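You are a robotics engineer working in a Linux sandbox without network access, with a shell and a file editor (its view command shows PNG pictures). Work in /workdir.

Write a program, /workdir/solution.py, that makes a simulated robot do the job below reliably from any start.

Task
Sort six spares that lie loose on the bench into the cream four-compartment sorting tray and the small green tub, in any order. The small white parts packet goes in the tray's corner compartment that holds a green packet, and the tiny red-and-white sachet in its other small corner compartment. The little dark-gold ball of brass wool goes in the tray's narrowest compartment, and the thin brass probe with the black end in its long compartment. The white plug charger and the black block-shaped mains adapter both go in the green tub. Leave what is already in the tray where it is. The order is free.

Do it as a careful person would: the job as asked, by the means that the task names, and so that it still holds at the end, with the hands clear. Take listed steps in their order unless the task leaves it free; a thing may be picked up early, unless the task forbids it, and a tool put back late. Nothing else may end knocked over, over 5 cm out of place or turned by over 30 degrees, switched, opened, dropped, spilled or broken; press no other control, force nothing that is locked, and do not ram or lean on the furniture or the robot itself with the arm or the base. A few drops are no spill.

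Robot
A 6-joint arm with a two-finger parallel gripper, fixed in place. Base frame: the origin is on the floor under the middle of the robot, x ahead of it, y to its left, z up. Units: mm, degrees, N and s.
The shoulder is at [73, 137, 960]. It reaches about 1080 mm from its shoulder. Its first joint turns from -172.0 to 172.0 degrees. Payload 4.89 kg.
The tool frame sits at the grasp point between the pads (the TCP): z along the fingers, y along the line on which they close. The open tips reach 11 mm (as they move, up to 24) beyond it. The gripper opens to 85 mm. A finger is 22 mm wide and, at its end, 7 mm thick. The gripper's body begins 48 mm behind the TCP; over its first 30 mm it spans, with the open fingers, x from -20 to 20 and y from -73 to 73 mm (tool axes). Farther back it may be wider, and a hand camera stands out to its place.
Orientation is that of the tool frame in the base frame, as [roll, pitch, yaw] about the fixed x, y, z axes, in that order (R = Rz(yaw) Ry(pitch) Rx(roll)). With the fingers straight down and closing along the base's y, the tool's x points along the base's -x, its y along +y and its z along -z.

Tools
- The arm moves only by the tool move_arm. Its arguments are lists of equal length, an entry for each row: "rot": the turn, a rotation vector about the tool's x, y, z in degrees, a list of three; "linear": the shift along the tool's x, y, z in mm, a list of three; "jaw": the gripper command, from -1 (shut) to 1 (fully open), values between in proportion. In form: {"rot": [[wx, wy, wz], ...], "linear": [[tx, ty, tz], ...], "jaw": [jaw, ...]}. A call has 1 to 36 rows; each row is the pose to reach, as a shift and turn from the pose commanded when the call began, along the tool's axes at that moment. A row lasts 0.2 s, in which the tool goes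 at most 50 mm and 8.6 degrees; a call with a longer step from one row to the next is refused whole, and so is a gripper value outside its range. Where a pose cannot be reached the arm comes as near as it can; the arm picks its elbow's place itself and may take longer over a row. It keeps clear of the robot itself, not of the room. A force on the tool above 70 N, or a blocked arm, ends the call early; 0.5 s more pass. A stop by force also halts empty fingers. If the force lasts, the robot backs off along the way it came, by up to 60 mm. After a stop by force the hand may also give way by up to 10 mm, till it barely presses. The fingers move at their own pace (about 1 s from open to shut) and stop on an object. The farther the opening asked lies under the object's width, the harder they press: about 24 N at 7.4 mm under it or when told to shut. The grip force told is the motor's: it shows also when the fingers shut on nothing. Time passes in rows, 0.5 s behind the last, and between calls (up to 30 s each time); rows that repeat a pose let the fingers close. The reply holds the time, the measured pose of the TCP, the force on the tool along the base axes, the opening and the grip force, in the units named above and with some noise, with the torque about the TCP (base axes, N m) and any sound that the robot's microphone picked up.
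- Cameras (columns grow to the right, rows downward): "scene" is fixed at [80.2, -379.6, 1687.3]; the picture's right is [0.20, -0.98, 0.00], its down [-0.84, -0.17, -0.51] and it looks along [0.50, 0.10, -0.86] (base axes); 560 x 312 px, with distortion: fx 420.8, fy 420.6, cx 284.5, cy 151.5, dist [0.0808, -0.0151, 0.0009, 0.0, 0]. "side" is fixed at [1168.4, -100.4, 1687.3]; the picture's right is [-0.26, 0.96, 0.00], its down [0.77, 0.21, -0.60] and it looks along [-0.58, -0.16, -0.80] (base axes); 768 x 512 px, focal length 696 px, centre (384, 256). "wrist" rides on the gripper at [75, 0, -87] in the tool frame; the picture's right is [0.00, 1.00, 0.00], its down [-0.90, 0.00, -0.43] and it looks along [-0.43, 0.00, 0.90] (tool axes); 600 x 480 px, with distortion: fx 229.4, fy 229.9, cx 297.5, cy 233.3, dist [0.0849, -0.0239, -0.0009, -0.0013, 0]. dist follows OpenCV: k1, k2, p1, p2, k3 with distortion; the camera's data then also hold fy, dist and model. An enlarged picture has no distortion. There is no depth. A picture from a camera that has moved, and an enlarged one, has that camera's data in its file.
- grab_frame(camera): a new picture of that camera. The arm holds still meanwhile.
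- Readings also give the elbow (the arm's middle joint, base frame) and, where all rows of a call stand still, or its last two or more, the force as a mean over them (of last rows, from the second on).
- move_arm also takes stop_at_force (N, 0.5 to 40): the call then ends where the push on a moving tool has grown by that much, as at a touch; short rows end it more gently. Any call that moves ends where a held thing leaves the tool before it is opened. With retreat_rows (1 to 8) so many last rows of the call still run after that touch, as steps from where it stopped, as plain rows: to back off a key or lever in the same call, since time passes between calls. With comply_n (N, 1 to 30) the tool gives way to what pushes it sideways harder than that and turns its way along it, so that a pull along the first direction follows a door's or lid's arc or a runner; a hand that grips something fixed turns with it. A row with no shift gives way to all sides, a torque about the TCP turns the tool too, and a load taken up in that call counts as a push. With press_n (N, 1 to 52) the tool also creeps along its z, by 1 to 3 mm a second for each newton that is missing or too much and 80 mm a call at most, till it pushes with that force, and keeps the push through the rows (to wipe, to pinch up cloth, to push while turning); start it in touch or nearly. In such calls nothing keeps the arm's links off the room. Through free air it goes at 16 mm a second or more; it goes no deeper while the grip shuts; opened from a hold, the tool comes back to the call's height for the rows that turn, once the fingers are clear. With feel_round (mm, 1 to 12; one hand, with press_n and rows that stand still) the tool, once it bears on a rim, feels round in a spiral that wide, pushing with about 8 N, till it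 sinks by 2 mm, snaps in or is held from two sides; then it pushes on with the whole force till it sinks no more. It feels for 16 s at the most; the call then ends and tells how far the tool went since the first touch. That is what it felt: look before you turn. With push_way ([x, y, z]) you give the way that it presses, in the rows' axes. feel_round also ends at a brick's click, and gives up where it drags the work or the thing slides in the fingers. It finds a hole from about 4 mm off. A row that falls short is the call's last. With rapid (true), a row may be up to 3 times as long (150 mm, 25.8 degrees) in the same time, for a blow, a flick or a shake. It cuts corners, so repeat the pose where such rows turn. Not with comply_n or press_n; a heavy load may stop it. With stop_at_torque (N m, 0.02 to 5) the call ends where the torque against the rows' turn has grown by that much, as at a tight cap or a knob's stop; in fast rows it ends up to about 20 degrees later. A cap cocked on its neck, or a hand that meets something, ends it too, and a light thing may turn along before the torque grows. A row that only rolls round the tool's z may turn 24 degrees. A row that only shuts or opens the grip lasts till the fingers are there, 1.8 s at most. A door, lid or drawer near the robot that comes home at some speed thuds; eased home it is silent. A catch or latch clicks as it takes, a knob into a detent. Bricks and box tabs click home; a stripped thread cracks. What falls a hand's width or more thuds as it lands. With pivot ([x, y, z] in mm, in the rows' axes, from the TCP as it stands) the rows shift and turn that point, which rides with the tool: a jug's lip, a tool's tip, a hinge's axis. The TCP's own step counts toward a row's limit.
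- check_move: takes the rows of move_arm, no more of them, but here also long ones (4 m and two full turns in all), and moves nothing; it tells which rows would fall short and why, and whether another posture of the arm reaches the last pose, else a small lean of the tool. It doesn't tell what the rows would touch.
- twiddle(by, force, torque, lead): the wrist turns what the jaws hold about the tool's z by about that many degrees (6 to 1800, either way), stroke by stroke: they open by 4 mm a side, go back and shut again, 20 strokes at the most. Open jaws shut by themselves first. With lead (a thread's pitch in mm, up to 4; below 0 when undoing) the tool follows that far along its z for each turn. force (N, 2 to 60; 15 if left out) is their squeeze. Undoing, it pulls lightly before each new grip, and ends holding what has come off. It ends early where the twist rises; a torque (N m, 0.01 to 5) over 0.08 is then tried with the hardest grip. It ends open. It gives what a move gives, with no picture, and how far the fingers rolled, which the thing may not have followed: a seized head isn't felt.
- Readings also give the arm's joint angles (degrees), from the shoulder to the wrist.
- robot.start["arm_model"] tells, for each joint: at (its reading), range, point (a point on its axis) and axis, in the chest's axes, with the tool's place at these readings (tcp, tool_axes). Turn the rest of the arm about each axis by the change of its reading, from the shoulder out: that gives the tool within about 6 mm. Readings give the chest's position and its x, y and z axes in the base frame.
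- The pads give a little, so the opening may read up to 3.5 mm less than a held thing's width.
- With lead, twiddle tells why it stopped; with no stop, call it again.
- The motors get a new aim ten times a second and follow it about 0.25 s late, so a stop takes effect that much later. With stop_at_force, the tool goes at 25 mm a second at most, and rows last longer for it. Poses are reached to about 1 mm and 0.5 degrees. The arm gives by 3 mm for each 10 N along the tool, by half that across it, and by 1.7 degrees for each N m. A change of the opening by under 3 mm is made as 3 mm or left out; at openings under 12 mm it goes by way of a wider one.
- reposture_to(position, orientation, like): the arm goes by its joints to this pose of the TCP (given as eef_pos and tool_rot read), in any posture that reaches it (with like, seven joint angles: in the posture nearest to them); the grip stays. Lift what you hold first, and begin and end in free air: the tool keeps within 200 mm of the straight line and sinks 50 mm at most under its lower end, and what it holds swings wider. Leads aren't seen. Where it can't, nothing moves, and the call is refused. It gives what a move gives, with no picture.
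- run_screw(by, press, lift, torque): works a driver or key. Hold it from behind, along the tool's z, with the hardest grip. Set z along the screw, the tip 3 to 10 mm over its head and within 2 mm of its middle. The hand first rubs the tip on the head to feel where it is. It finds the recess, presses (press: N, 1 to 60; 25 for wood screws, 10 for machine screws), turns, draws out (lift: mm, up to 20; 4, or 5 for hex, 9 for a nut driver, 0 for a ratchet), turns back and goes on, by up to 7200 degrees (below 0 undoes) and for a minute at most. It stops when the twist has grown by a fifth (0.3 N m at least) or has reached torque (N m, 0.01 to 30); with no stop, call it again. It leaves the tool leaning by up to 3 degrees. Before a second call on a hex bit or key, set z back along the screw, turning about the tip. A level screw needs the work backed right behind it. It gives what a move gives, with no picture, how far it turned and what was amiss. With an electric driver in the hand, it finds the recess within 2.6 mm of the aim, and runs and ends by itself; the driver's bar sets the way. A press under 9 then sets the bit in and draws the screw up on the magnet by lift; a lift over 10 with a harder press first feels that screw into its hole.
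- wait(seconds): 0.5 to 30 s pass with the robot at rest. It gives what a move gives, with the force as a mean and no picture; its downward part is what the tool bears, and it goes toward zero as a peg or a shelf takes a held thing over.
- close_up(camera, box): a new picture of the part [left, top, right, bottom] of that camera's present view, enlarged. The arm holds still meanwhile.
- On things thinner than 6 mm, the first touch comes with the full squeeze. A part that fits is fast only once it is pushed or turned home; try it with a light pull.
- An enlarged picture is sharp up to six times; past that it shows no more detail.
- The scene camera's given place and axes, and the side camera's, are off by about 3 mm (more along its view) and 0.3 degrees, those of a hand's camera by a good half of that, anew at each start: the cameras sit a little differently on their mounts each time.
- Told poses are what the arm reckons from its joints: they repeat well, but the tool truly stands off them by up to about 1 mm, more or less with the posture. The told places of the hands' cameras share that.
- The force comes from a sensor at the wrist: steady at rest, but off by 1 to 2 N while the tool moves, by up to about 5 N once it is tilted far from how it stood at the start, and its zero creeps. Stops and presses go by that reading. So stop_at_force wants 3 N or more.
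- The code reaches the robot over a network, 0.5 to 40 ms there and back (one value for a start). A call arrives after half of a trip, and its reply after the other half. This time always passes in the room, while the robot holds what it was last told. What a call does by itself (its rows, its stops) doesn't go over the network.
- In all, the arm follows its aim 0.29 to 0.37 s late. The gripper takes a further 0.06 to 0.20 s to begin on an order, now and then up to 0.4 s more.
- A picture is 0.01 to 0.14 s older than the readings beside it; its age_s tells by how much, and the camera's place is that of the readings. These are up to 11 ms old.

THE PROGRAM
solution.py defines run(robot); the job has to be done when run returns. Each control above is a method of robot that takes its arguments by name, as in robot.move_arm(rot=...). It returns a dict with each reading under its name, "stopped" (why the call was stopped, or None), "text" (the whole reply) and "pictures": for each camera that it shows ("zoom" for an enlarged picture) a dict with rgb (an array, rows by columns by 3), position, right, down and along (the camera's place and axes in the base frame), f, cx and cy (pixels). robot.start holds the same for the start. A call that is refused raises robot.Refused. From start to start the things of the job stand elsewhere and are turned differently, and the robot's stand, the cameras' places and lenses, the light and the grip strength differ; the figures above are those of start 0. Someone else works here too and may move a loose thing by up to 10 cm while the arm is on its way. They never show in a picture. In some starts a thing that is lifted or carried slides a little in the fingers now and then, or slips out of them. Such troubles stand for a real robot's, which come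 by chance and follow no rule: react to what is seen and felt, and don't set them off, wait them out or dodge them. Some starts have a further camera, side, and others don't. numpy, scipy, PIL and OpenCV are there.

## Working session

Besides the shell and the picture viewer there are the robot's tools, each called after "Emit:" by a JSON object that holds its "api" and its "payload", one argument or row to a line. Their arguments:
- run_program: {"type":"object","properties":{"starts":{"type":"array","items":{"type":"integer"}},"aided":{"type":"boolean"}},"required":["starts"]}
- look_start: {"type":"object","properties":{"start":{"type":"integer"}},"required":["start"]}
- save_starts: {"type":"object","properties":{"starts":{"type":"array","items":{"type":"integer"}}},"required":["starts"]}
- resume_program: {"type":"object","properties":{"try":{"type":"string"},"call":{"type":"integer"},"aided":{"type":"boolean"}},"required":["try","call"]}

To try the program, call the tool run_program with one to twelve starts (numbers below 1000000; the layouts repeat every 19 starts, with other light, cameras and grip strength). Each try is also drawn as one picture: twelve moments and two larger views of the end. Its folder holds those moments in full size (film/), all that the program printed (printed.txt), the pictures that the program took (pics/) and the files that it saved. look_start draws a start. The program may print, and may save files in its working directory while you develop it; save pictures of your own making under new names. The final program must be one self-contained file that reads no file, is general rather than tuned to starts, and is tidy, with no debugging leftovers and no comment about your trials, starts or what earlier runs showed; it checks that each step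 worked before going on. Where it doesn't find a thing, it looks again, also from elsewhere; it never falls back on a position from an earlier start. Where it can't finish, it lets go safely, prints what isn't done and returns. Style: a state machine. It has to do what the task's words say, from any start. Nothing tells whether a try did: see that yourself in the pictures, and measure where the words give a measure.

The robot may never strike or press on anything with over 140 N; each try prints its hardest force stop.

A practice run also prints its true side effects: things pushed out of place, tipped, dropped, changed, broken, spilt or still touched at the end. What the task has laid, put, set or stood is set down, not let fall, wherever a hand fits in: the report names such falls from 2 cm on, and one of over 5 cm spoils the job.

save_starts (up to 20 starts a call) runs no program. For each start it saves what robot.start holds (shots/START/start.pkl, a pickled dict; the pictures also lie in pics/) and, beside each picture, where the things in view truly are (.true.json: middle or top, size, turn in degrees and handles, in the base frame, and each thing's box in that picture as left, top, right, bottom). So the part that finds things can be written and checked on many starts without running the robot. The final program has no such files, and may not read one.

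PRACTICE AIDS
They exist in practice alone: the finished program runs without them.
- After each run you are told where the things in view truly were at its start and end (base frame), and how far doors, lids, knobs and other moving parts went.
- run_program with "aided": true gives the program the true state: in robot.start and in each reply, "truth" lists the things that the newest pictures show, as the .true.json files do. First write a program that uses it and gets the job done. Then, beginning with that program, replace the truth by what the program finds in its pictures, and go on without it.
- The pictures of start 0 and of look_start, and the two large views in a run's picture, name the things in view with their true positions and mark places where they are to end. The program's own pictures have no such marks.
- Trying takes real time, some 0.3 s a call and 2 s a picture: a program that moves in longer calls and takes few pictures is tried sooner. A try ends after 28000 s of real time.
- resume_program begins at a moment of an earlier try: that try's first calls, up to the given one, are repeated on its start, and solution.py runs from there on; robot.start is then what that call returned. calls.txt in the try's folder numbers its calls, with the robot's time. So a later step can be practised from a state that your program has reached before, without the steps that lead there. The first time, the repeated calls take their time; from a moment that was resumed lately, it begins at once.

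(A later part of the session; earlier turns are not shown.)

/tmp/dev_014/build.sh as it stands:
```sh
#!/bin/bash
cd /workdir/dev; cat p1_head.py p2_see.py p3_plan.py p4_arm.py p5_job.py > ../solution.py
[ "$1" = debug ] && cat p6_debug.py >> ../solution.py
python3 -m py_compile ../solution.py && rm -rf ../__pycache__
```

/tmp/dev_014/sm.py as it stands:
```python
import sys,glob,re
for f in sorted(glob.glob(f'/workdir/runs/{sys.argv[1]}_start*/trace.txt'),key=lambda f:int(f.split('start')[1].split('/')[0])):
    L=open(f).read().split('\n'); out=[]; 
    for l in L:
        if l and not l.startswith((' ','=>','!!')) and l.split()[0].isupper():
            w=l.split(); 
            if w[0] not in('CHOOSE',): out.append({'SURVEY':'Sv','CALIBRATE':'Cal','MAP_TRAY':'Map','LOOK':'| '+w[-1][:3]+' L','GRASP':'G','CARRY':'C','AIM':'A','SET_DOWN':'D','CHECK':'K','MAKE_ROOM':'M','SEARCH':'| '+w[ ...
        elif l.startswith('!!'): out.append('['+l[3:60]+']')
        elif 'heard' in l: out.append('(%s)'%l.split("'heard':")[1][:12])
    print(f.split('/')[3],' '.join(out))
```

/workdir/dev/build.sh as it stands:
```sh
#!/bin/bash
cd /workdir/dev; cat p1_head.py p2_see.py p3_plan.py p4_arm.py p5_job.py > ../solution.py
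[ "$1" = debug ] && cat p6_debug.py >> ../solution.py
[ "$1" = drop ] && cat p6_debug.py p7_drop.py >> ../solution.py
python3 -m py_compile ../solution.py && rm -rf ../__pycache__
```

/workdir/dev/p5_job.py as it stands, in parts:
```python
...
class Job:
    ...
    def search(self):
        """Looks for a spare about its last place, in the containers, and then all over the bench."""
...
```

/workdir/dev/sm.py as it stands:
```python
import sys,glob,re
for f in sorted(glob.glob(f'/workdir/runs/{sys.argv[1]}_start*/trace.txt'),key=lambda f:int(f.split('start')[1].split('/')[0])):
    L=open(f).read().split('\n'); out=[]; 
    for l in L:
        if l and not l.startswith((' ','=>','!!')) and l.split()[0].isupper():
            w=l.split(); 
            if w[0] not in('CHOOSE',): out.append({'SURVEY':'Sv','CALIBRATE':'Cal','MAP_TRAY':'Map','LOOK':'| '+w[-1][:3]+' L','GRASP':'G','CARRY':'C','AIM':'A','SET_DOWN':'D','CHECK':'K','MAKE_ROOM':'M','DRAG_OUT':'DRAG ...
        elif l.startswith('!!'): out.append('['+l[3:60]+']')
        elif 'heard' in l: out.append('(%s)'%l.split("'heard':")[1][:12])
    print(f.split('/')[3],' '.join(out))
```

```bash
cd /workdir; cat > dev/mp.py <<'E'
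import sys,glob,cv2,json,numpy as np
run=sys.argv[1]; a,b=int(sys.argv[2]),int(sys.argv[3]); W=int(sys.argv[4]) if len(sys.argv)>4 else 380
T=[]
for f in sorted(glob.glob(f'/workdir/runs/{run}/pics/*.png')):
    n=f.split('/')[-1][:-4]; k=int(n.split('_')[0])
    if a<=k<=b and k>0:
        im=cv2.resize(cv2.imread(f),(W,int(W*.8)),interpolation=cv2.INTER_AREA); j=json.load(open(f[:-3]+'json'))
        cv2.putText(im,f'{n} {np.round(j["position"]).astype(int).tolist()}',(5,16),0,0.5,(0,255,255),1); T.append(im)
c=1520//W
while len(T)%c: T.append(T[0]*0)
cv2.imwrite('/tmp/m.png',np.vstack([np.hstack(T[i:i+c]) for i in range(0,len(T),c)]))
E
ls runs/019_start119/pics | grep png | tr '\n' ' '; echo; ls runs/019_start123/pics | grep png | tr '\n' ' '; python3 dev/mp.py 019_start119 38 190
```

```text
000_scene.png 000_side.png 000_wrist.png 005_wrist.png 009_wrist.png 012_wrist.png 014_wrist.png 018_wrist.png 021_wrist.png 025_zoom.png 028_zoom.png 032_zoom.png 035_zoom.png 038_zoom.png 042_zoom.png 045_zoom.png 048_zoom.png 052_zoom.png 056_zoom.png 065_wrist.png 076_zoom.png 087_zoom.png 090_zoom.png 099_wrist.png 103_zoom.png 107_wrist.png 110_zoom.png 113_wrist.png 117_zoom.png 120_wrist.png 128_wrist.png 133_zoom.png 136_wrist.png 139_zoom.png 142_wrist.png 146_zoom.png 149_wrist.png 168_zoom.png 178_wrist.png 188_zoom.png 191_zoom.png 212_wrist.png 222_zoom.png 224_zoom.png 235_wrist.png 246_zoom.png 248_zoom.png 257_wrist.png 267_zoom.png 269_zoom.png 277_wrist.png 281_zoom.png 284_wrist.png 287_zoom.png 290_wrist.png 294_zoom.png 297_wrist.png 304_wrist.png 308_zoom.png 311_wrist.png 315_zoom.png 318_wrist.png 321_zoom.png 324_wrist.png 342_zoom.png 350_wrist.png 354_zoom.png 357_wrist.png 360_zoom.png 363_wrist.png 366_zoom.png 369_wrist.png 377_wrist.png 381_zoom.png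 384_wrist.png 387_zoom.png 390_wrist.png 393_zoom.png 396_wrist.png 415_zoom.png 422_wrist.png 426_zoom.png 429_wrist.png 432_zoom.png 435_wrist.png 439_zoom.png 442_wrist.png 451_zoom.png 454_wrist.png 457_zoom.png 460_zoom.png 463_zoom.png 466_zoom.png 
000_scene.png 000_side.png 000_wrist.png 004_wrist.png 008_wrist.png 011_wrist.png 013_wrist.png 017_wrist.png 020_zoom.png 024_zoom.png 028_zoom.png 031_zoom.png 034_zoom.png 038_zoom.png 041_zoom.png 051_wrist.png 062_zoom.png 073_zoom.png 076_zoom.png 078_zoom.png 087_wrist.png 091_zoom.png 104_zoom.png 106_zoom.png 116_wrist.png 126_zoom.png 130_zoom.png 160_zoom.png 186_wrist.png 189_wrist.png 192_zoom.png 196_zoom.png 199_wrist.png 202_wrist.png 204_wrist.png 207_wrist.png 210_wrist.png 213_wrist.png 215_wrist.png 218_wrist.png 220_wrist.png 223_wrist.png 226_zoom.png 229_zoom.png 233_wrist.png 236_wrist.png 238_wrist.png 240_wrist.png 243_wrist.png 247_wrist.png 249_wrist.png 251_wrist.png 253_wrist.png 257_wrist.png 260_zoom.png 263_zoom.png 266_wrist.png 269_wrist.png 271_wrist.png 274_wrist.png 277_wrist.png 280_wrist.png 282_wrist.png 284_wrist.png 287_zoom.png 298_wrist.png 308_zoom.png 310_zoom.png 319_wrist.png 328_zoom.png 330_wrist.png 334_wrist.png 337_zoom.png 340_zoom.png 343_wrist.png 346_wrist.png 348_wrist.png 350_wrist.png 354_wrist.png 357_wrist.png 359_wrist.png 361_wrist.png 364_wrist.png 367_wrist.png 371_zoom.png 374_zoom.png 377_wrist.png 380_wrist.png 382_wrist.png 384_wrist.png 387_wrist.png 391_wrist.png 393_wrist.png 395_wrist.png 398_wrist.png 400_wrist.png 403_zoom.png 406_zoom.png 409_wrist.png 413_wrist.png 415_wrist.png 417_wrist.png 420_wrist.png 423_wrist.png 425_wrist.png 427_wrist.png 431_zoom.png 434_zoom.png 
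```

View /tmp/m.png

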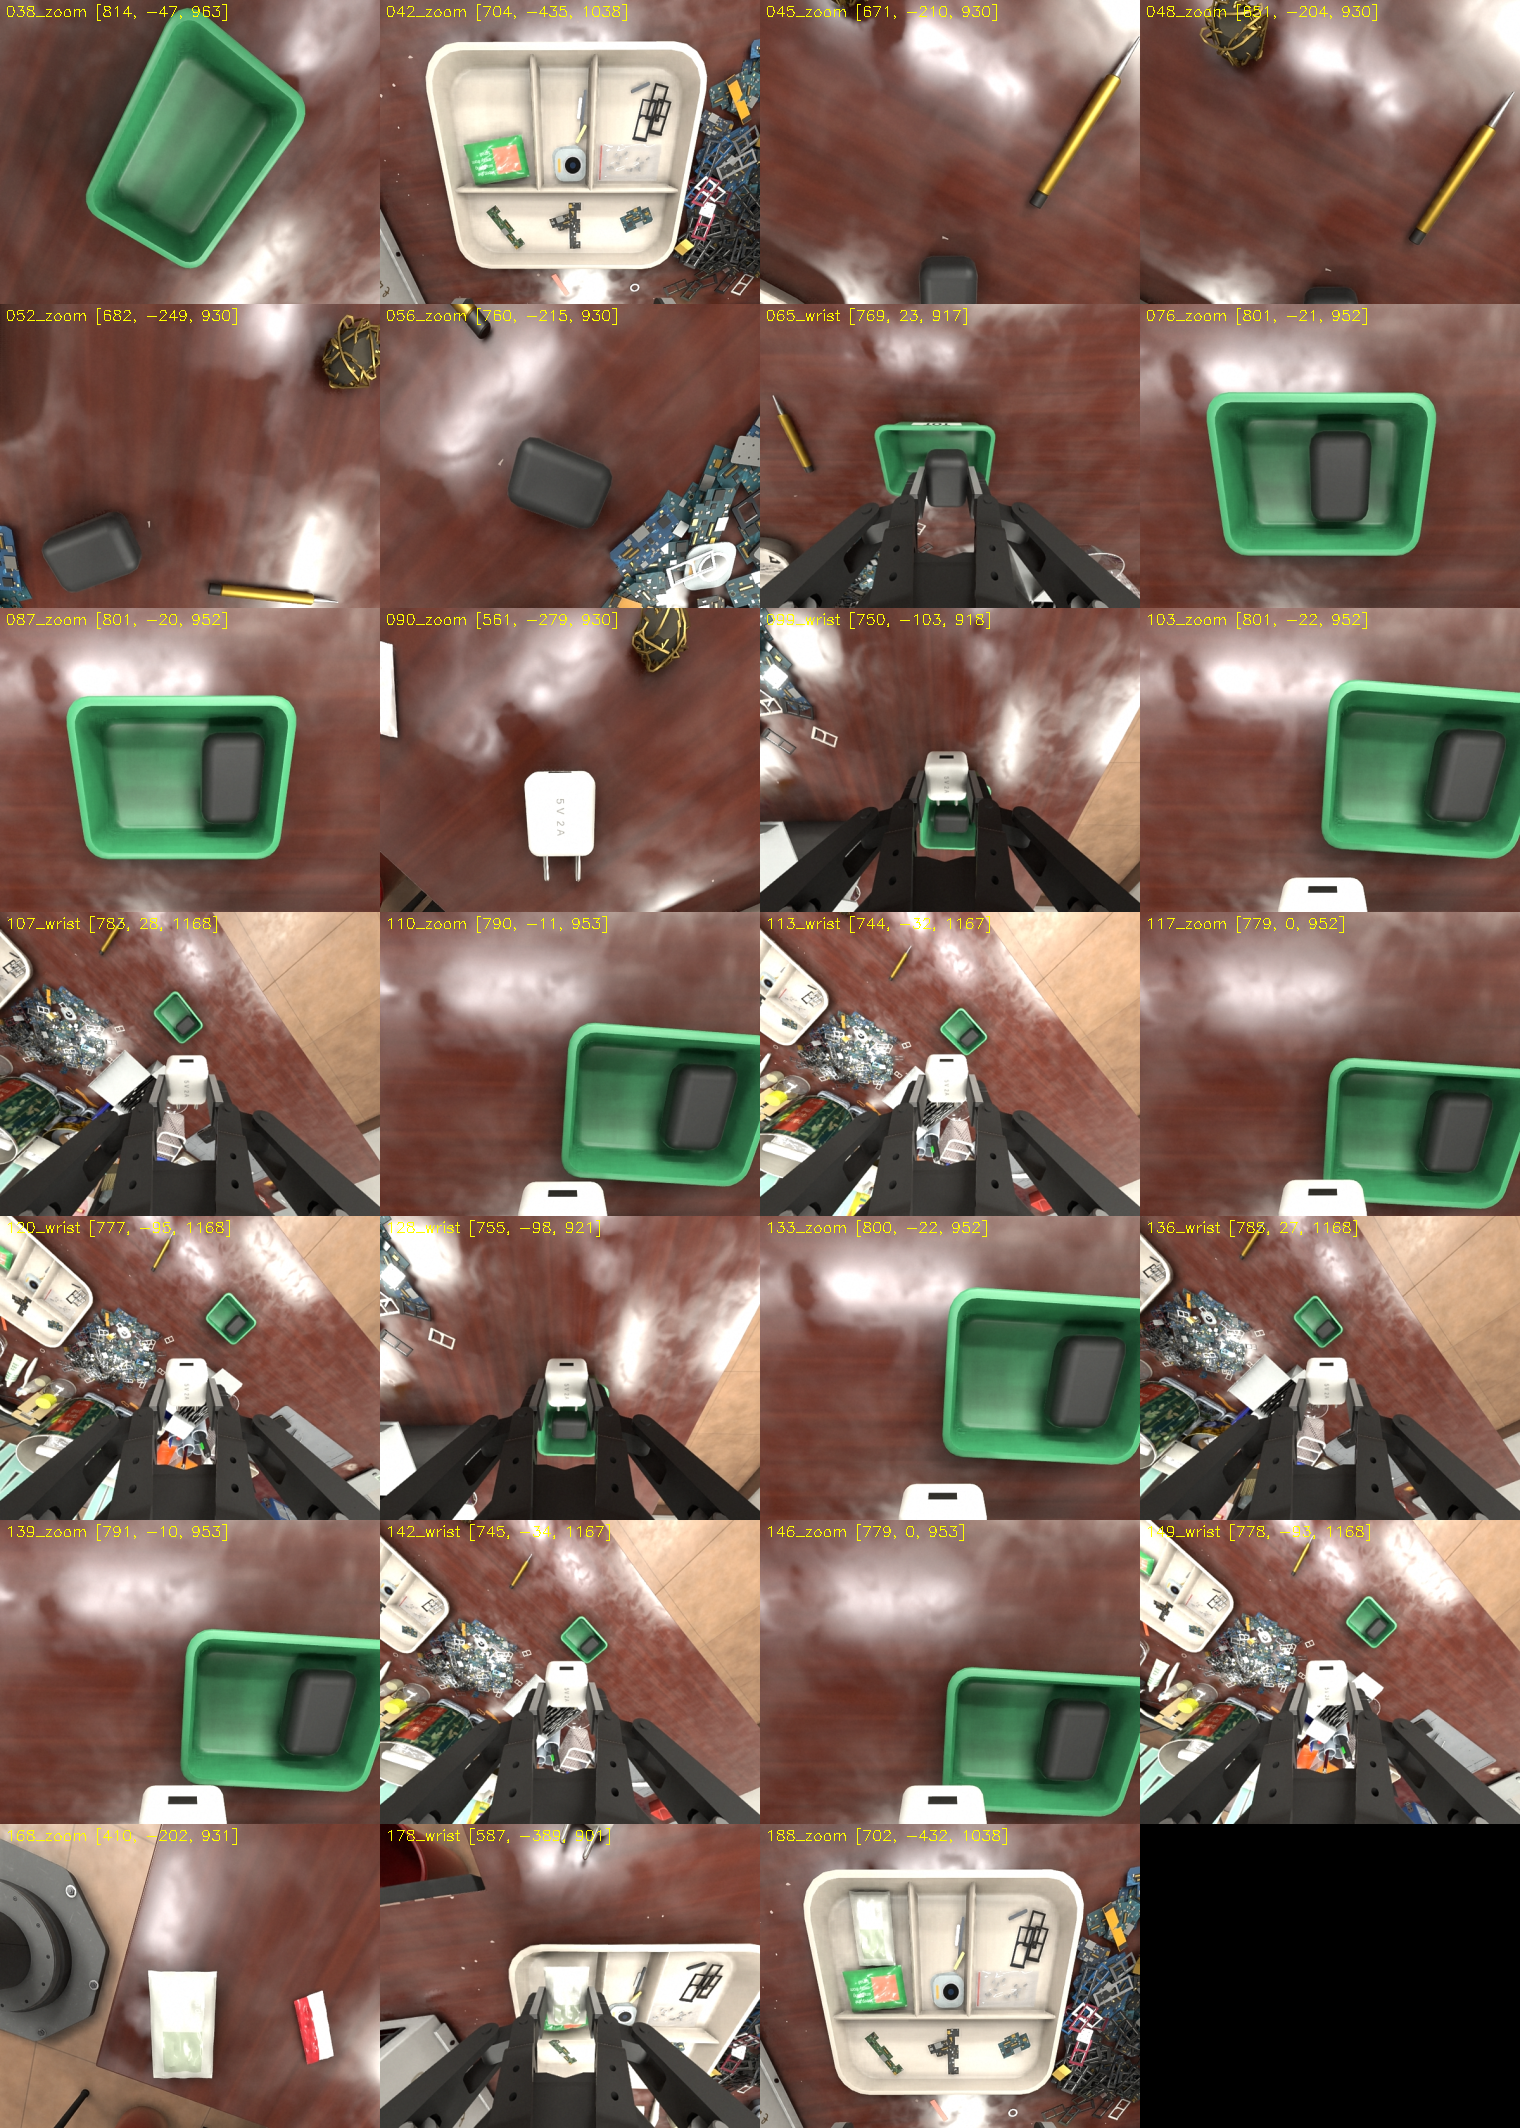

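```bash
cd /workdir; python3 dev/mp.py 019_start123 128 206 380; sed -n 105,170p runs/019_start123/calls.txt | tr '\n' ';'; dev/build.sh debug
```

```text
105 163.5 s check_move;106 166.3 s move_arm;107 166.4 s close_up;108 168.7 s move_arm;109 172.3 s move_arm;110 174.5 s move_arm;111 176.1 s move_arm;112 177.8 s move_arm;113 180.2 s move_arm;114 181.6 s move_arm;115 184.1 s wait;116 185.5 s move_arm;117 186.9 s move_arm;118 188.5 s move_arm;119 190.9 s move_arm;120 192.3 s move_arm;121 194.9 s wait;122 196.3 s move_arm;123 197.9 s move_arm;124 199.5 s move_arm;125 201.9 s move_arm;126 203.3 s move_arm;127 205.9 s wait;128 207.3 s move_arm;129 208.9 s move_arm;130 210.1 s move_arm;131 210.2 s check_move;132 211.4 s move_arm;133 211.4 s close_up;134 213.7 s move_arm;135 217.3 s move_arm;136 219.2 s move_arm;137 221.2 s move_arm;138 222.9 s move_arm;139 225.3 s move_arm;140 226.7 s move_arm;141 229.2 s wait;142 230.6 s move_arm;143 232.0 s move_arm;144 233.6 s move_arm;145 236.1 s move_arm;146 237.4 s move_arm;147 240.0 s wait;148 240.2 s check_move;149 241.6 s move_arm;150 242.8 s move_arm;151 243.9 s move_arm;152 245.3 s move_arm;153 246.5 s move_arm;154 246.5 s check_move;155 248.3 s move_arm;156 248.3 s grab_frame;157 249.2 s check_move;158 251.5 s move_arm;159 251.5 s grab_frame;160 252.7 s check_move;161 254.7 s move_arm;162 254.8 s close_up;163 256.0 s check_move;164 260.1 s move_arm;165 260.1 s close_up;166 260.4 s check_move;167 262.6 s move_arm;168 262.6 s grab_frame;169 264.1 s check_move;170 266.2 s move_arm;
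```

View /tmp/m.png

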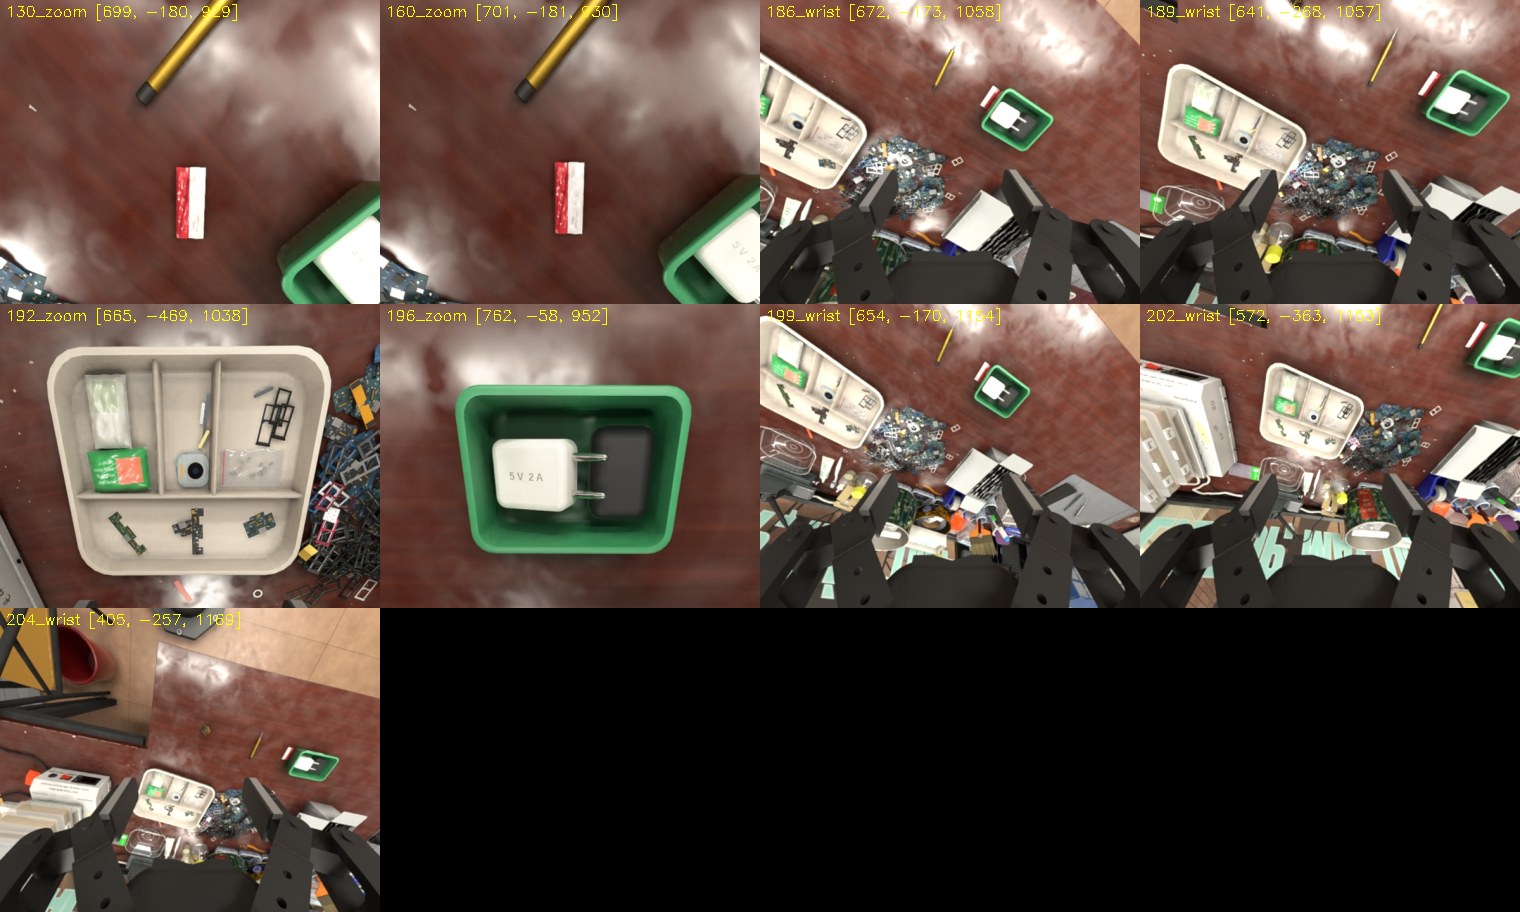

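Emit:
{"api": "run_program", "payload": {
  "starts": [119,123],
  "aided": true
}}

```text
start 119: the program ran to its end; ended at 354 s after 221 calls; force stops 0; side effects: none; picture: runs/020_start119/film.png
truly, at the start (base frame, mm): plug charger middle [564.0, -322.0, 762.0], turned -82.0 degrees; green tub top [813.0, -35.0, 752.0], turned -135.0 degrees; mains adapter middle [701.0, -218.0, 763.0], turned 162.0 degrees; brass wool ball middle [597.0, -228.0, 760.0], turned 177.0 degrees; front middle compartment top [696.0, -429.0, 752.0], turned -144.0 degrees; brass probe middle [690.0, -139.0, 754.0], turned -135.0 degrees; long back compartment top [754.0, -507.0, 752.0], turned -144.0 degrees; paste sachet middle [465.0, -265.0, 752.0], turned 87.0 degrees; front left compartment top [753.0, -388.0, 752.0], turned -144.0 degrees; narrow parts packet middle [394.0, -233.0, 759.0], turned 66.0 degrees; front right compartment top [640.0, -470.0, 752.0], turned -144.0 degrees
truly, at the end (base frame, mm): plug charger middle [809.0, -41.0, 774.0], turned 45.0 degrees; green tub top [814.0, -36.0, 752.0], turned -135.0 degrees; mains adapter middle [833.0, -14.0, 765.0], turned 135.0 degrees; brass wool ball middle [676.0, -417.0, 763.0], turned -132.0 degrees; front middle compartment top [696.0, -430.0, 752.0], turned -144.0 degrees; brass probe middle [719.0, -515.0, 757.0], turned -54.0 degrees; long back compartment top [755.0, -508.0, 752.0], turned -144.0 degrees; paste sachet middle [724.0, -377.0, 756.0], turned -151.0 degrees; front left compartment top [754.0, -389.0, 752.0], turned -144.0 degrees; narrow parts packet middle [630.0, -450.0, 761.0], turned 126.0 degrees; front right compartment top [641.0, -471.0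, 752.0], turned -144.0 degrees; charging board middle [753.0, -511.0, 755.0], turned -126.0 degrees; sorting tray middle [722.0, -462.0, 762.0], turned -144.0 degrees; charging board middle [766.0, -505.0, 753.0], turned -52.0 degrees; camera cover middle [721.0, -453.0, 755.0], turned -53.0 degrees; camera cover middle [718.0, -452.0, 753.0], turned -46.0 degrees
truly, parts that move: middle storage box front latch turns from 0 (shut) to 80 (open) degrees: 0 at the start, 0 to 0 on the way, 0 at the end; top storage box front latch turns from 0 (shut) to 80 (open) degrees: 0 at the start, 0 to 0 on the way, 0 at the end; bottom storage box front latch turns from 0 (shut) to 80 (open) degrees: 0 at the start, 0 to 0 on the way, 0 at the end; temperature up key slides from 0 (shut) to 2 (open) mm: -0 at the start, -0 to -0 on the way, -0 at the end; temperature down key slides from 0 (shut) to 2 (open) mm: -0 at the start, -0 to -0 on the way, -0 at the end; top storage box lid turns from 0 (shut) to 170 (open) degrees: -0 at the start, -0 to -0 on the way, -0 at the end; middle storage box lid turns from 0 (shut) to 170 (open) degrees: -0 at the start, -0 to -0 on the way, -0 at the end; front carton flap turns from 0 (shut) to 190 (open) degrees: 172 at the start, 172 to 172 on the way, 172 at the end
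CARRY: Slipped ; the fingers shut to 0.0 mm, not on the probe; all six spares are sorted

start 123: the program ran to its end; ended at 326 s after 202 calls; force stops 0; side effects: none; picture: runs/020_start123/film.png
truly, at the start (base frame, mm): plug charger middle [516.0, -368.0, 762.0], turned -125.0 degrees; green tub top [778.0, -71.0, 752.0], turned -135.0 degrees; mains adapter middle [733.0, 75.0, 763.0], turned 166.0 degrees; brass wool ball middle [528.0, -274.0, 760.0], turned -125.0 degrees; front middle compartment top [661.0, -465.0, 752.0], turned -144.0 degrees; brass probe middle [655.0, -174.0, 754.0], turned -135.0 degrees; long back compartment top [719.0, -542.0, 752.0], turned -144.0 degrees; paste sachet middle [737.0, -179.0, 752.0], turned 180.0 degrees; front left compartment top [718.0, -423.0, 752.0], turned -144.0 degrees; narrow parts packet middle [489.0, -117.0, 759.0], turned 20.0 degrees; front right compartment top [605.0, -505.0, 752.0], turned -144.0 degrees; short parts packet middle [621.0, -528.0, 761.0], turned -135.0 degrees; temperature up key middle [445.0, -663.0, 802.0], slid to -0.0 (shut 0.0, open 2.0); antenna strip middle [667.0, -443.0, 753.0], turned -60.0 degrees; temperature down key middle [445.0, -663.0, 786.0], slid to -0.0 (shut 0.0, open 2.0); separator power switch middle [425.0, -684.0, 796.0], turned to -12.0 degrees (shut -12.0, open 12.0)
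truly, at the end (base frame, mm): plug charger middle [771.0, -78.0, 773.0], turned 45.0 degrees; green tub top [778.0, -71.0, 752.0], turned -135.0 degrees; mains adapter middle [798.0, -51.0, 765.0], turned 136.0 degrees; brass wool ball middle [641.0, -450.0, 763.0], turned -60.0 degrees; front middle compartment top [661.0, -465.0, 752.0], turned -144.0 degrees; brass probe middle [682.0, -566.0, 756.0], turned -84.0 degrees; long back compartment top [719.0, -542.0, 752.0], turned -144.0 degrees; paste sachet middle [695.0, -420.0, 755.0], turned -137.0 degrees; front left compartment top [718.0, -423.0, 752.0], turned -144.0 degrees; narrow parts packet middle [591.0, -492.0, 761.0], turned -54.0 degrees; front right compartment top [605.0, -505.0, 752.0], turned -144.0 degrees; charging board middle [715.0, -543.0, 755.0], turned -125.0 degrees; sorting tray middle [686.0, -496.0, 762.0], turned -144.0 degrees; charging board middle [730.0, -539.0, 753.0], turned -52.0 degrees; camera cover middle [685.0, -487.0, 755.0], turned -53.0 degrees; camera cover middle [682.0, -487.0, 753.0], turned -46.0 degrees
truly, parts that move: temperature up key slides from 0 (shut) to 2 (open) mm: -0 at the start, -0 to -0 on the way, -0 at the end; temperature down key slides from 0 (shut) to 2 (open) mm: -0 at the start, -0 to -0 on the way, -0 at the end; separator power switch turns from -12 (shut) to 12 (open) degrees: -12 at the start, -12 to -12 on the way, -12 at the end; middle storage box front latch turns from 0 (shut) to 80 (open) degrees: 0 at the start, 0 to 0 on the way, 0 at the end; top storage box front latch turns from 0 (shut) to 80 (open) degrees: 0 at the start, 0 to 0 on the way, 0 at the end; bottom storage box front latch turns from 0 (shut) to 80 (open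) degrees: 0 at the start, 0 to 0 on the way, 0 at the end; top storage box lid turns from 0 (shut) to 170 (open) degrees: -0 at the start, -0 to -0 on the way, -0 at the end; middle storage box lid turns from 0 (shut) to 170 (open) degrees: -0 at the start, -0 to -0 on the way, -0 at the end
the fingers shut to 15.6 mm, not on the sachet; all six spares are sorted
```

```bash
cd /workdir; awk '/^LOOK sachet/{c++} c>=1 && !d {print} /^CHECK sachet/{d=1}' runs/020_start123/trace.txt | cut -c1-150; echo; awk '/^LOOK charger/{c++} c>=1 && !d {print} /^CHECK charger/{d=1}' runs/020_start119/trace.txt | cut -c1-190; python3 dev/sm.py 020
```

```text
LOOK sachet
  105 check every row is in reach
  106 t169 mv11 [777.1, -178.9, 842.0] g85.2/0.1N F[-0.5, -0.6, -0.4]  
  107 pic 22
=> ['sachet(736.8,-180.6,y-1,h5,b750,s0.91)'] true [737.0, -179.0, 752.0] 180.0 [cpu 0.5]
GRASP sachet
  108 t172 mv3 [736.7, -181.0, 824.8] g32.5/0.1N F[0.1, -0.1, -0.2]  
  109 t175 mv14G [736.7, -180.3, 779.2] g32.5/0.1N F[-0.3, 0.3, 0.1]  
  110 t177 mv9G [736.9, -180.5, 773.9] g32.5/0.0N F[-0.1, -0.2, 0.6] stopped in row 7: the force on the tool changed by as much as was asked; the comm
  111 t179 mv3 [737.1, -180.4, 774.7] g20.4/0.0N F[-0.4, 0.5, 2.3]  
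  112 t180 mv5P [737.0, -180.4, 774.7] g20.4/0.0N F[-0.8, 0.1, 2.9]  
  113 t183 mv8P [736.9, -180.5, 774.9] g15.2/14.0N F[-1.0, 0.5, 2.5]  
  114 t184 mv4 [736.4, -180.5, 778.8] g15.2/13.8N F[-0.1, -0.3, -0.8]  
  115 wait g15.2/14.2N
  116 t188 mv3 [737.6, -180.7, 775.3] g15.2/13.7N F[-0.4, -0.1, 0.0]  
  117 t190 mv3 [737.6, -180.7, 775.3] g20.8/0.1N F[-0.2, -0.1, 0.1]  
  118 t191 mv5P [737.5, -180.8, 774.5] g20.8/0.3N F[-1.1, 0.4, 2.5]  
  119 t193 mv8P [737.3, -180.8, 774.6] g15.6/0.9N F[-0.8, 0.2, 0.6] stopped in row 6: the held thing left the tool; the commanded pose is now the meas
  120 t195 mv4 [737.3, -180.9, 779.3] g15.6/1.1N F[-0.3, -0.1, -0.5]  
  121 wait g15.6/0.9N
  122 t198 mv4 [737.3, -180.7, 774.8] g15.6/1.4N F[-0.6, -0.1, 1.2]  
  123 t200 mv3 [737.3, -180.7, 774.8] g20.8/0.0N F[-0.6, 0.0, 0.1]  
  124 t202 mv5P [737.4, -180.7, 774.7] g20.8/0.2N F[-0.1, -0.4, 2.4]  
  125 t204 mv8P [737.0, -180.7, 774.8] g15.6/1.4N F[-0.7, -0.1, 2.6]  
  126 t205 mv4 [737.0, -180.7, 779.1] g15.6/1.6N F[-0.4, -0.3, -0.5]  
  127 wait g15.6/1.4N
  128 t209 mv4 [737.0, -180.8, 774.7] g15.6/2.1N F[-0.1, -0.3, 0.0]  
!! the fingers shut to 15.6 mm, not on the sachet
  129 t211 mv3 [737.0, -180.8, 774.7] g32.5/0.0N F[-0.3, 0.0, 0.0]  
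  130 t212 mv3 [737.2, -180.9, 839.6] g32.5/0.0N F[-0.4, -0.2, -0.7]  
CHOOSE sachet
LOOK sachet
  131 check every row is in reach
  132 t214 mv2 [776.9, -180.8, 842.2] g85.2/0.1N F[-0.5, -0.4, -0.6]  
  133 pic 23
=> ['sachet(736.7,-181.9,y-1,h5,b750,s0.93)'] true [737.0, -181.0, 752.0] 179.0 [cpu 0.6]
GRASP sachet
  134 t216 mv3 [737.0, -182.1, 825.0] g32.0/0.0N F[-0.3, 0.0, 0.0]  
  135 t219 mv15G [736.9, -182.2, 778.9] g32.0/0.1N F[-0.8, -0.1, 0.2]  
  136 t221 mv9G [736.3, -181.5, 773.9] g32.0/0.1N F[-0.7, -0.4, 0.4] stopped in row 8: the force on the tool changed by as much as was asked; the comm
  137 t223 mv3 [736.2, -181.8, 774.6] g20.0/0.1N F[-0.4, -0.6, 1.9]  
  138 t225 mv5P [736.2, -181.8, 774.6] g20.0/0.1N F[-0.2, -0.8, 2.3]  
  139 t227 mv8P [735.9, -181.7, 774.7] g15.6/12.2N F[-1.1, -0.2, 2.7]  
  140 t228 mv4 [736.6, -181.7, 779.2] g15.6/11.9N F[-0.6, -0.1, -0.5]  
  141 wait g15.6/11.7N
=> along 0 open 32 cross False cost 0.0 mid [-0.1 -0.  26.6] [cpu 0.1]
CARRY sachet
  142 check every row is in reach
  143 t233 mv4 [736.5, -181.5, 828.4] g15.6/11.6N F[-0.5, -0.1, -0.7] inhand [-1. -0. 22.] tilt 0  
  144 t235 mv8 [639.2, -345.6, 828.6] g15.6/11.2N F[-0.3, 0.4, -0.4] inhand [-1. -0. 23.] tilt 0  
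  145 t237 mv5 [693.4, -421.2, 816.3] g15.6/11.3N F[-0.9, 0.2, -0.3] inhand [-1.  0. 22.] tilt 0  
=> [[693.7, -420.9], 43.6, [0.0, -0.0], 752.0] [cpu 0.3]
AIM sachet
  146 pic 24
=> mid [-0.1 -0.  26.6] [cpu 0.1]
SET_DOWN sachet
  147 t238 mv2 [693.5, -421.0, 813.3] g15.6/11.5N F[-0.8, 0.0, -0.3] inhand [-1.  0. 22.] tilt 1  
  148 t240 mv10G [693.8, -421.1, 789.2] g15.6/11.1N F[-0.7, 0.0, -0.2] inhand [-1.  1. 22.] tilt 0  
  149 t244 mv14G [694.1, -421.1, 777.4] g15.2/11.6N F[-0.7, -0.3, 0.0] inhand [-1.  0. 22.] tilt 0  
  150 t245 mv3 [694.0, -421.0, 776.9] g19.6/0.0N F[-0.3, -0.2, 0.9] inhand [-1.  0. 22.] tilt 1  
  151 t247 mv7 [693.8, -420.7, 821.8] g19.6/0.0N F[-0.9, -0.2, -0.3]  
CHECK sachet

LOOK charger
  192 t309 mv11 [569.5, -354.2, 842.2] g84.7/0.0N F[0.1, 0.3, -0.2]  
  193 pic 33
=> ['charger(563.0,-312.9,y279,h24,b750,s1.00)'] true [564.0, -322.0, 762.0] -82.0 [cpu 0.2]
GRASP charger
  194 t310 mv3 [562.8, -312.4, 825.2] g52.0/0.2N F[-0.2, -0.6, -0.1]  
  195 t314 mv13G [563.5, -312.6, 785.8] g52.0/0.1N F[0.1, -0.5, 0.3]  
  196 t316 mv6G [563.1, -313.5, 780.9] g52.0/0.0N F[-0.6, -0.8, -0.4]  
  197 t317 mv3 [563.1, -313.6, 781.2] g36.0/39.1N F[-0.4, -0.7, 2.4]  
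=> along 0 open 52 cross False cost 0.1 mid [ 0.8 -0.  19.2] [cpu 0.1]
CARRY charger
  198 t319 mv4 [563.0, -313.1, 829.3] g36.0/39.0N F[-0.7, -0.3, -0.8] inhand [-8. -0. 19.] tilt 0  
  199 t324 mv20 [801.6, -46.6, 831.7] g36.0/38.4N F[-0.2, -0.4, -1.1] inhand [-8.  1. 22.] tilt 1  
=> [[801.9, -48.0], 45.3, [16.9, 17.1], 752.0] [cpu 0.0]
AIM charger
  200 pic 34
  201 check every row is in reach
  202 t325 mv2 [801.7, -47.5, 839.8] g36.0/39.4N F[-0.1, -0.2, -1.1] inhand [-8.  1. 22.] tilt 1  
  203 t328 mv14 [852.8, -74.0, 865.2] g36.0/39.3N F[-0.2, -0.2, -1.2] inhand [-9.  0. 26.] tilt 2  
  204 pic 35
  205 t333 mv18 [797.7, -52.9, 834.9] g36.0/38.9N F[1.1, 0.1, -1.3] inhand [-8.  0. 26.] tilt 26  
=> mid [ 0.8 -0.  19.2] [cpu 0.2]
SET_DOWN charger
  206 t334 mv2 [796.8, -52.5, 829.7] g36.0/38.9N F[0.9, 0.1, -1.4] inhand [-8.  1. 26.] tilt 26  
  207 t337 mv13G [796.7, -53.3, 796.1] g36.0/38.5N F[0.6, 1.0, -0.4] inhand [-9. -0. 26.] tilt 26  
  208 t339 mv14G [796.6, -53.4, 796.1] g36.0/39.1N F[0.6, 0.2, -0.6] inhand [-9.  1. 26.] tilt 26 stopped in row 4: the force on the tool changed by as much as was asked; the commanded pose 
  209 t340 mv14G [796.5, -53.4, 796.1] g36.0/38.3N F[0.8, 0.4, -0.6] inhand [-9.  1. 26.] tilt 26 stopped in row 4: the force on the tool changed by as much as was asked; the commanded pose 
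  210 t342 mv3 [796.5, -53.4, 796.2] g40.1/0.1N F[0.6, 0.4, -0.9] inhand [-7. -0. 27.] tilt 20  
  211 t344 mv7 [783.8, -66.1, 837.0] g40.1/0.0N F[0.6, 0.5, -1.2]  
CHECK charger
020_start119 Sv Cal Map | ada L G C [CARRY: Slipped ] RECOVER | ada SEARCH | pac L G C A D K | sac L G C A D K | pro L G [the fingers shut to 0.0 mm, not on the probe] | pro L G C A D K | bal L G C A D K | ada L G C D | ada L G C A D K M K | cha L G C A D K FINAL_CHECK FINISH [all six spares are sorted]
020_start123 Sv Cal Map | ada L G C A D K M K | cha L G C A D K | pac L G C A D K | sac L G [the fingers shut to 15.6 mm, not on the sachet] | sac L G C A D K | pro L G C A D K | bal L G C A D K FINAL_CHECK FINISH [all six spares are sorted]
```

```bash
cd /workdir; python3 - <<'E'
import glob,re
for f in sorted(glob.glob('runs/0[12]*/trace.txt')):
    if f[5:8] in('015',): continue
    L=open(f).read().split('\n'); st=None; prev=None; k=0
    for l in L:
        if re.match(r'[A-Z_]+ ',l): 
            st=l
            if st.startswith('CARRY'): prev=None;k=0;t0=None
        m=re.search(r't(\d+) mv(\d+)\S* \[(.*?)\].*inhand \[(.*?)\] tilt (\d+)',l)
        if m and st.split()[0] in('CARRY','AIM','SET_DOWN','PLACE'):
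            k+=1
            v=[float(x) for x in m.group(4).split()]; tilt=int(m.group(5)); z=float(m.group(3).split(',')[2])
            if t0 is None: t0=int(m.group(1))
            gap=float(re.search(r'g([\d.]+)/([\d.]+)',l).group(2))
            if prev is not None and z>800 and (max(abs(a-b) for a,b in zip(v,prev[0]))>=3 or (abs(tilt-prev[1])>=6 and not(st.endswith('charger') and 20<tilt<30)) or 'left' in l):
                print(f[5:-10],st,'move',k,'dt',int(m.group(1))-t0,'z',z,prev,'->',v,tilt,'LEFT' if 'left' in l or gap<0.5 else '')
            elif prev is None and ('left' in l or tilt>8): print(f[5:-10],st,'first',v,tilt,'LEFT' if 'left' in l else '')
            prev=(v,tilt)
E
python3 - <<'E'
import cv2,numpy as np
a=cv2.imread('/workdir/runs/019_start119/pics/099_wrist.png')[170:400,220:380]
b=cv2.imread('/workdir/runs/018_start107/pics/088_wrist.png')[170:400,220:380]
c=cv2.imread('/workdir/runs/019_start119/pics/107_wrist.png')[170:400,220:380]
d=cv2.imread('/workdir/runs/019_start119/pics/277_wrist.png')[170:400,220:380]
cv2.imwrite('/tmp/m.png',cv2.resize(np.hstack([b,a,c,d]),None,fx=2.4,fy=2.4,interpolation=cv2.INTER_CUBIC))
E
```

```text
Traceback (most recent call last):
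  File "<stdin>", line 14, in <module>
AttributeError: 'NoneType' object has no attribute 'group'
```

View /tmp/m.png

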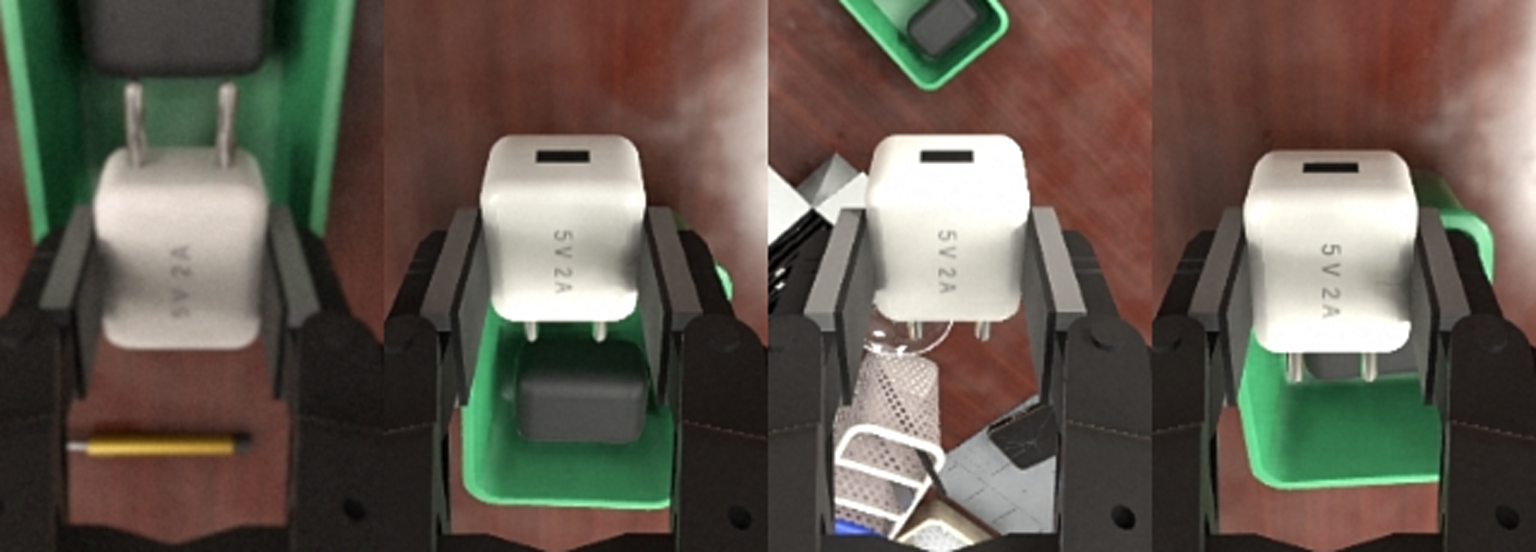

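```bash
cd /workdir; cat > dev/slides.py <<'E'
import glob,re,sys
for f in sorted(glob.glob('/workdir/runs/%s*/trace.txt'%(sys.argv[1] if len(sys.argv)>1 else '0'))):
    if f[14:17] in('015',): continue
    L=open(f).read().split('\n'); st=None; prev=None; k=0; t0=None
    for l in L:
        if re.match(r'[A-Z_]+ ',l): 
            st=l
            if st.startswith('CARRY'): prev=None;k=0;t0=None
        m=re.search(r't(\d+) mv(\d+)\S* \[(.*?)\].*inhand \[(.*?)\] tilt (\d+)',l)
        g=re.search(r'g(-?[\d.]+)/(-?[\d.]+)',l)
        if m and g and st.split()[0] in('CARRY','AIM','SET_DOWN','PLACE'):
            k+=1
            v=[float(x) for x in m.group(4).split()]; tilt=int(m.group(5)); z=float(m.group(3).split(',')[2])
            if t0 is None: t0=int(m.group(1))
            gap=float(g.group(2))
            if prev is not None and z>800 and gap>0.5 and (max(abs(a-b) for a,b in zip(v,prev[0]))>=3 or (abs(tilt-prev[1])>=6 and not(st.endswith('charger') and 20<tilt<30))) or 'left the' in l:
                print(f[14:-10],st,'move',k,'dt',int(m.group(1))-t0,'z',z,prev,'->',v,tilt,'LEFT' if 'left the' in l else '')
            elif prev is None and tilt>8: print(f[14:-10],st,'first',v,tilt)
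            prev=(v,tilt)
E
python3 dev/slides.py; ls runs/*/trace.txt | wc -l
```

```text
013_start10 AIM charger move 5 dt 13 z 833.5 ([-9.0, -0.0, 18.0], 0) -> [-9.0, -0.0, 22.0] 24 
013_start10 CARRY probe first [6.0, -0.0, 21.0] 90
013_start10 CARRY probe move 2 dt 2 z 812.5 ([6.0, -0.0, 21.0], 90) -> [-2.0, 84.0, 59.0] 90 LEFT
013_start10 CARRY probe first [6.0, -1.0, 22.0] 90
013_start11 CARRY probe first [5.0, -0.0, 21.0] 90
013_start12 CARRY probe first [-3.0, -1.0, 22.0] 90
013_start13 CARRY probe first [5.0, 1.0, 21.0] 90
013_start6 CARRY adapter move 2 dt 2 z 829.4 ([0.0, 0.0, 18.0], 0) -> [61.0, -26.0, 67.0] 0 LEFT
013_start6 CARRY charger move 3 dt 6 z 829.3 ([-10.0, 1.0, 20.0], 0) -> [-9.0, -0.0, 27.0] 1 
013_start6 CARRY packet move 2 dt 3 z 812.3 ([-1.0, -0.0, 17.0], 0) -> [-1.0, -0.0, 15.0] 7 
013_start6 CARRY probe first [5.0, -0.0, 21.0] 90
013_start8 CARRY probe first [5.0, -0.0, 21.0] 90
014_start14 CARRY probe first [4.0, -1.0, 21.0] 90
014_start15 CARRY charger move 2 dt 4 z 829.2 ([10.0, 0.0, 19.0], 0) -> [10.0, 0.0, 24.0] 1 
014_start15 CARRY packet move 2 dt 2 z 813.2 ([-0.0, 0.0, 17.0], 0) -> [-8.0, -17.0, 54.0] 180 LEFT
014_start15 CARRY packet first [2.0, 0.0, 17.0] 180
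014_start15 CARRY probe first [6.0, 1.0, 21.0] 90
014_start16 CARRY adapter move 2 dt 3 z 830.9 ([1.0, 0.0, 18.0], 1) -> [1.0, -1.0, 21.0] 1 
014_start16 CARRY probe first [6.0, -0.0, 21.0] 90
014_start17 CARRY probe first [6.0, 1.0, 21.0] 90
014_start18 CARRY probe first [4.0, -0.0, 20.0] 90
014_start38 CARRY probe first [5.0, 0.0, 22.0] 90
014_start42 CARRY probe first [3.0, -1.0, 20.0] 90
014_start46 CARRY probe first [6.0, -0.0, 21.0] 90
014_start7 CARRY adapter move 1 dt 0 z 829.9 None -> [-2.0, 2.0, 67.0] 0 LEFT
014_start7 CARRY adapter move 1 dt 0 z 829.4 None -> [5.0, 4.0, 66.0] 0 LEFT
014_start7 CARRY packet move 3 dt 4 z 812.6 ([-0.0, 0.0, 16.0], 0) -> [-1.0, -0.0, 16.0] 12 
014_start7 CARRY probe first [5.0, -0.0, 22.0] 90
014_start9 CARRY probe first [7.0, 0.0, 22.0] 90
016_start54 CARRY probe first [7.0, -1.0, 21.0] 90
016_start54 CARRY probe first [26.0, 1.0, 20.0] 90
016_start55 CARRY charger move 2 dt 3 z 829.7 ([-8.0, -0.0, 20.0], 0) -> [-14.0, 15.0, 56.0] 21 LEFT
016_start55 CARRY packet move 2 dt 5 z 824.8 ([0.0, -0.0, 17.0], 0) -> [-0.0, 1.0, 17.0] 15 
016_start55 CARRY packet first [1.0, 0.0, 17.0] 180
016_start55 CARRY probe first [6.0, -0.0, 21.0] 90
016_start56 CARRY probe first [6.0, 0.0, 21.0] 90
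016_start56 CARRY probe first [-5.0, -0.0, 22.0] 90
017_start57 CARRY probe first [7.0, -0.0, 21.0] 90
017_start58 CARRY probe first [6.0, -0.0, 21.0] 90
017_start59 CARRY packet move 2 dt 3 z 814.1 ([-0.0, 0.0, 18.0], 0) -> [-0.0, -0.0, 16.0] 6 
017_start59 CARRY probe first [5.0, 0.0, 21.0] 90
017_start60 CARRY probe first [5.0, 0.0, 21.0] 90
017_start61 CARRY probe first [7.0, -0.0, 20.0] 90
017_start62 CARRY probe first [7.0, -0.0, 22.0] 90
017_start63 CARRY probe first [5.0, -1.0, 21.0] 90
017_start64 CARRY charger move 3 dt 7 z 830.1 ([10.0, 2.0, 19.0], 0) -> [11.0, -1.0, 21.0] 0 
017_start64 CARRY probe first [7.0, 1.0, 21.0] 90
017_start64 CARRY probe move 2 dt 2 z 811.9 ([7.0, 1.0, 21.0], 90) -> [4.0, 0.0, 21.0] 90 
017_start65 CARRY probe first [5.0, -0.0, 21.0] 90
017_start66 CARRY charger move 3 dt 7 z 829.9 ([-9.0, -1.0, 18.0], 0) -> [-9.0, -1.0, 21.0] 0 
017_start66 CARRY probe first [5.0, 0.0, 21.0] 90
020_start119 CARRY adapter move 2 dt 3 z 829.9 ([0.0, 0.0, 18.0], 0) -> [-24.0, -78.0, 67.0] 0 LEFT
020_start119 CARRY probe first [7.0, 0.0, 21.0] 90
020_start119 CARRY charger move 2 dt 5 z 831.7 ([-8.0, -0.0, 19.0], 0) -> [-8.0, 1.0, 22.0] 1 
020_start119 AIM charger move 4 dt 9 z 865.2 ([-8.0, 1.0, 22.0], 1) -> [-9.0, 0.0, 26.0] 2 
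020_start123 CARRY probe first [6.0, -0.0, 22.0] 90
51
```

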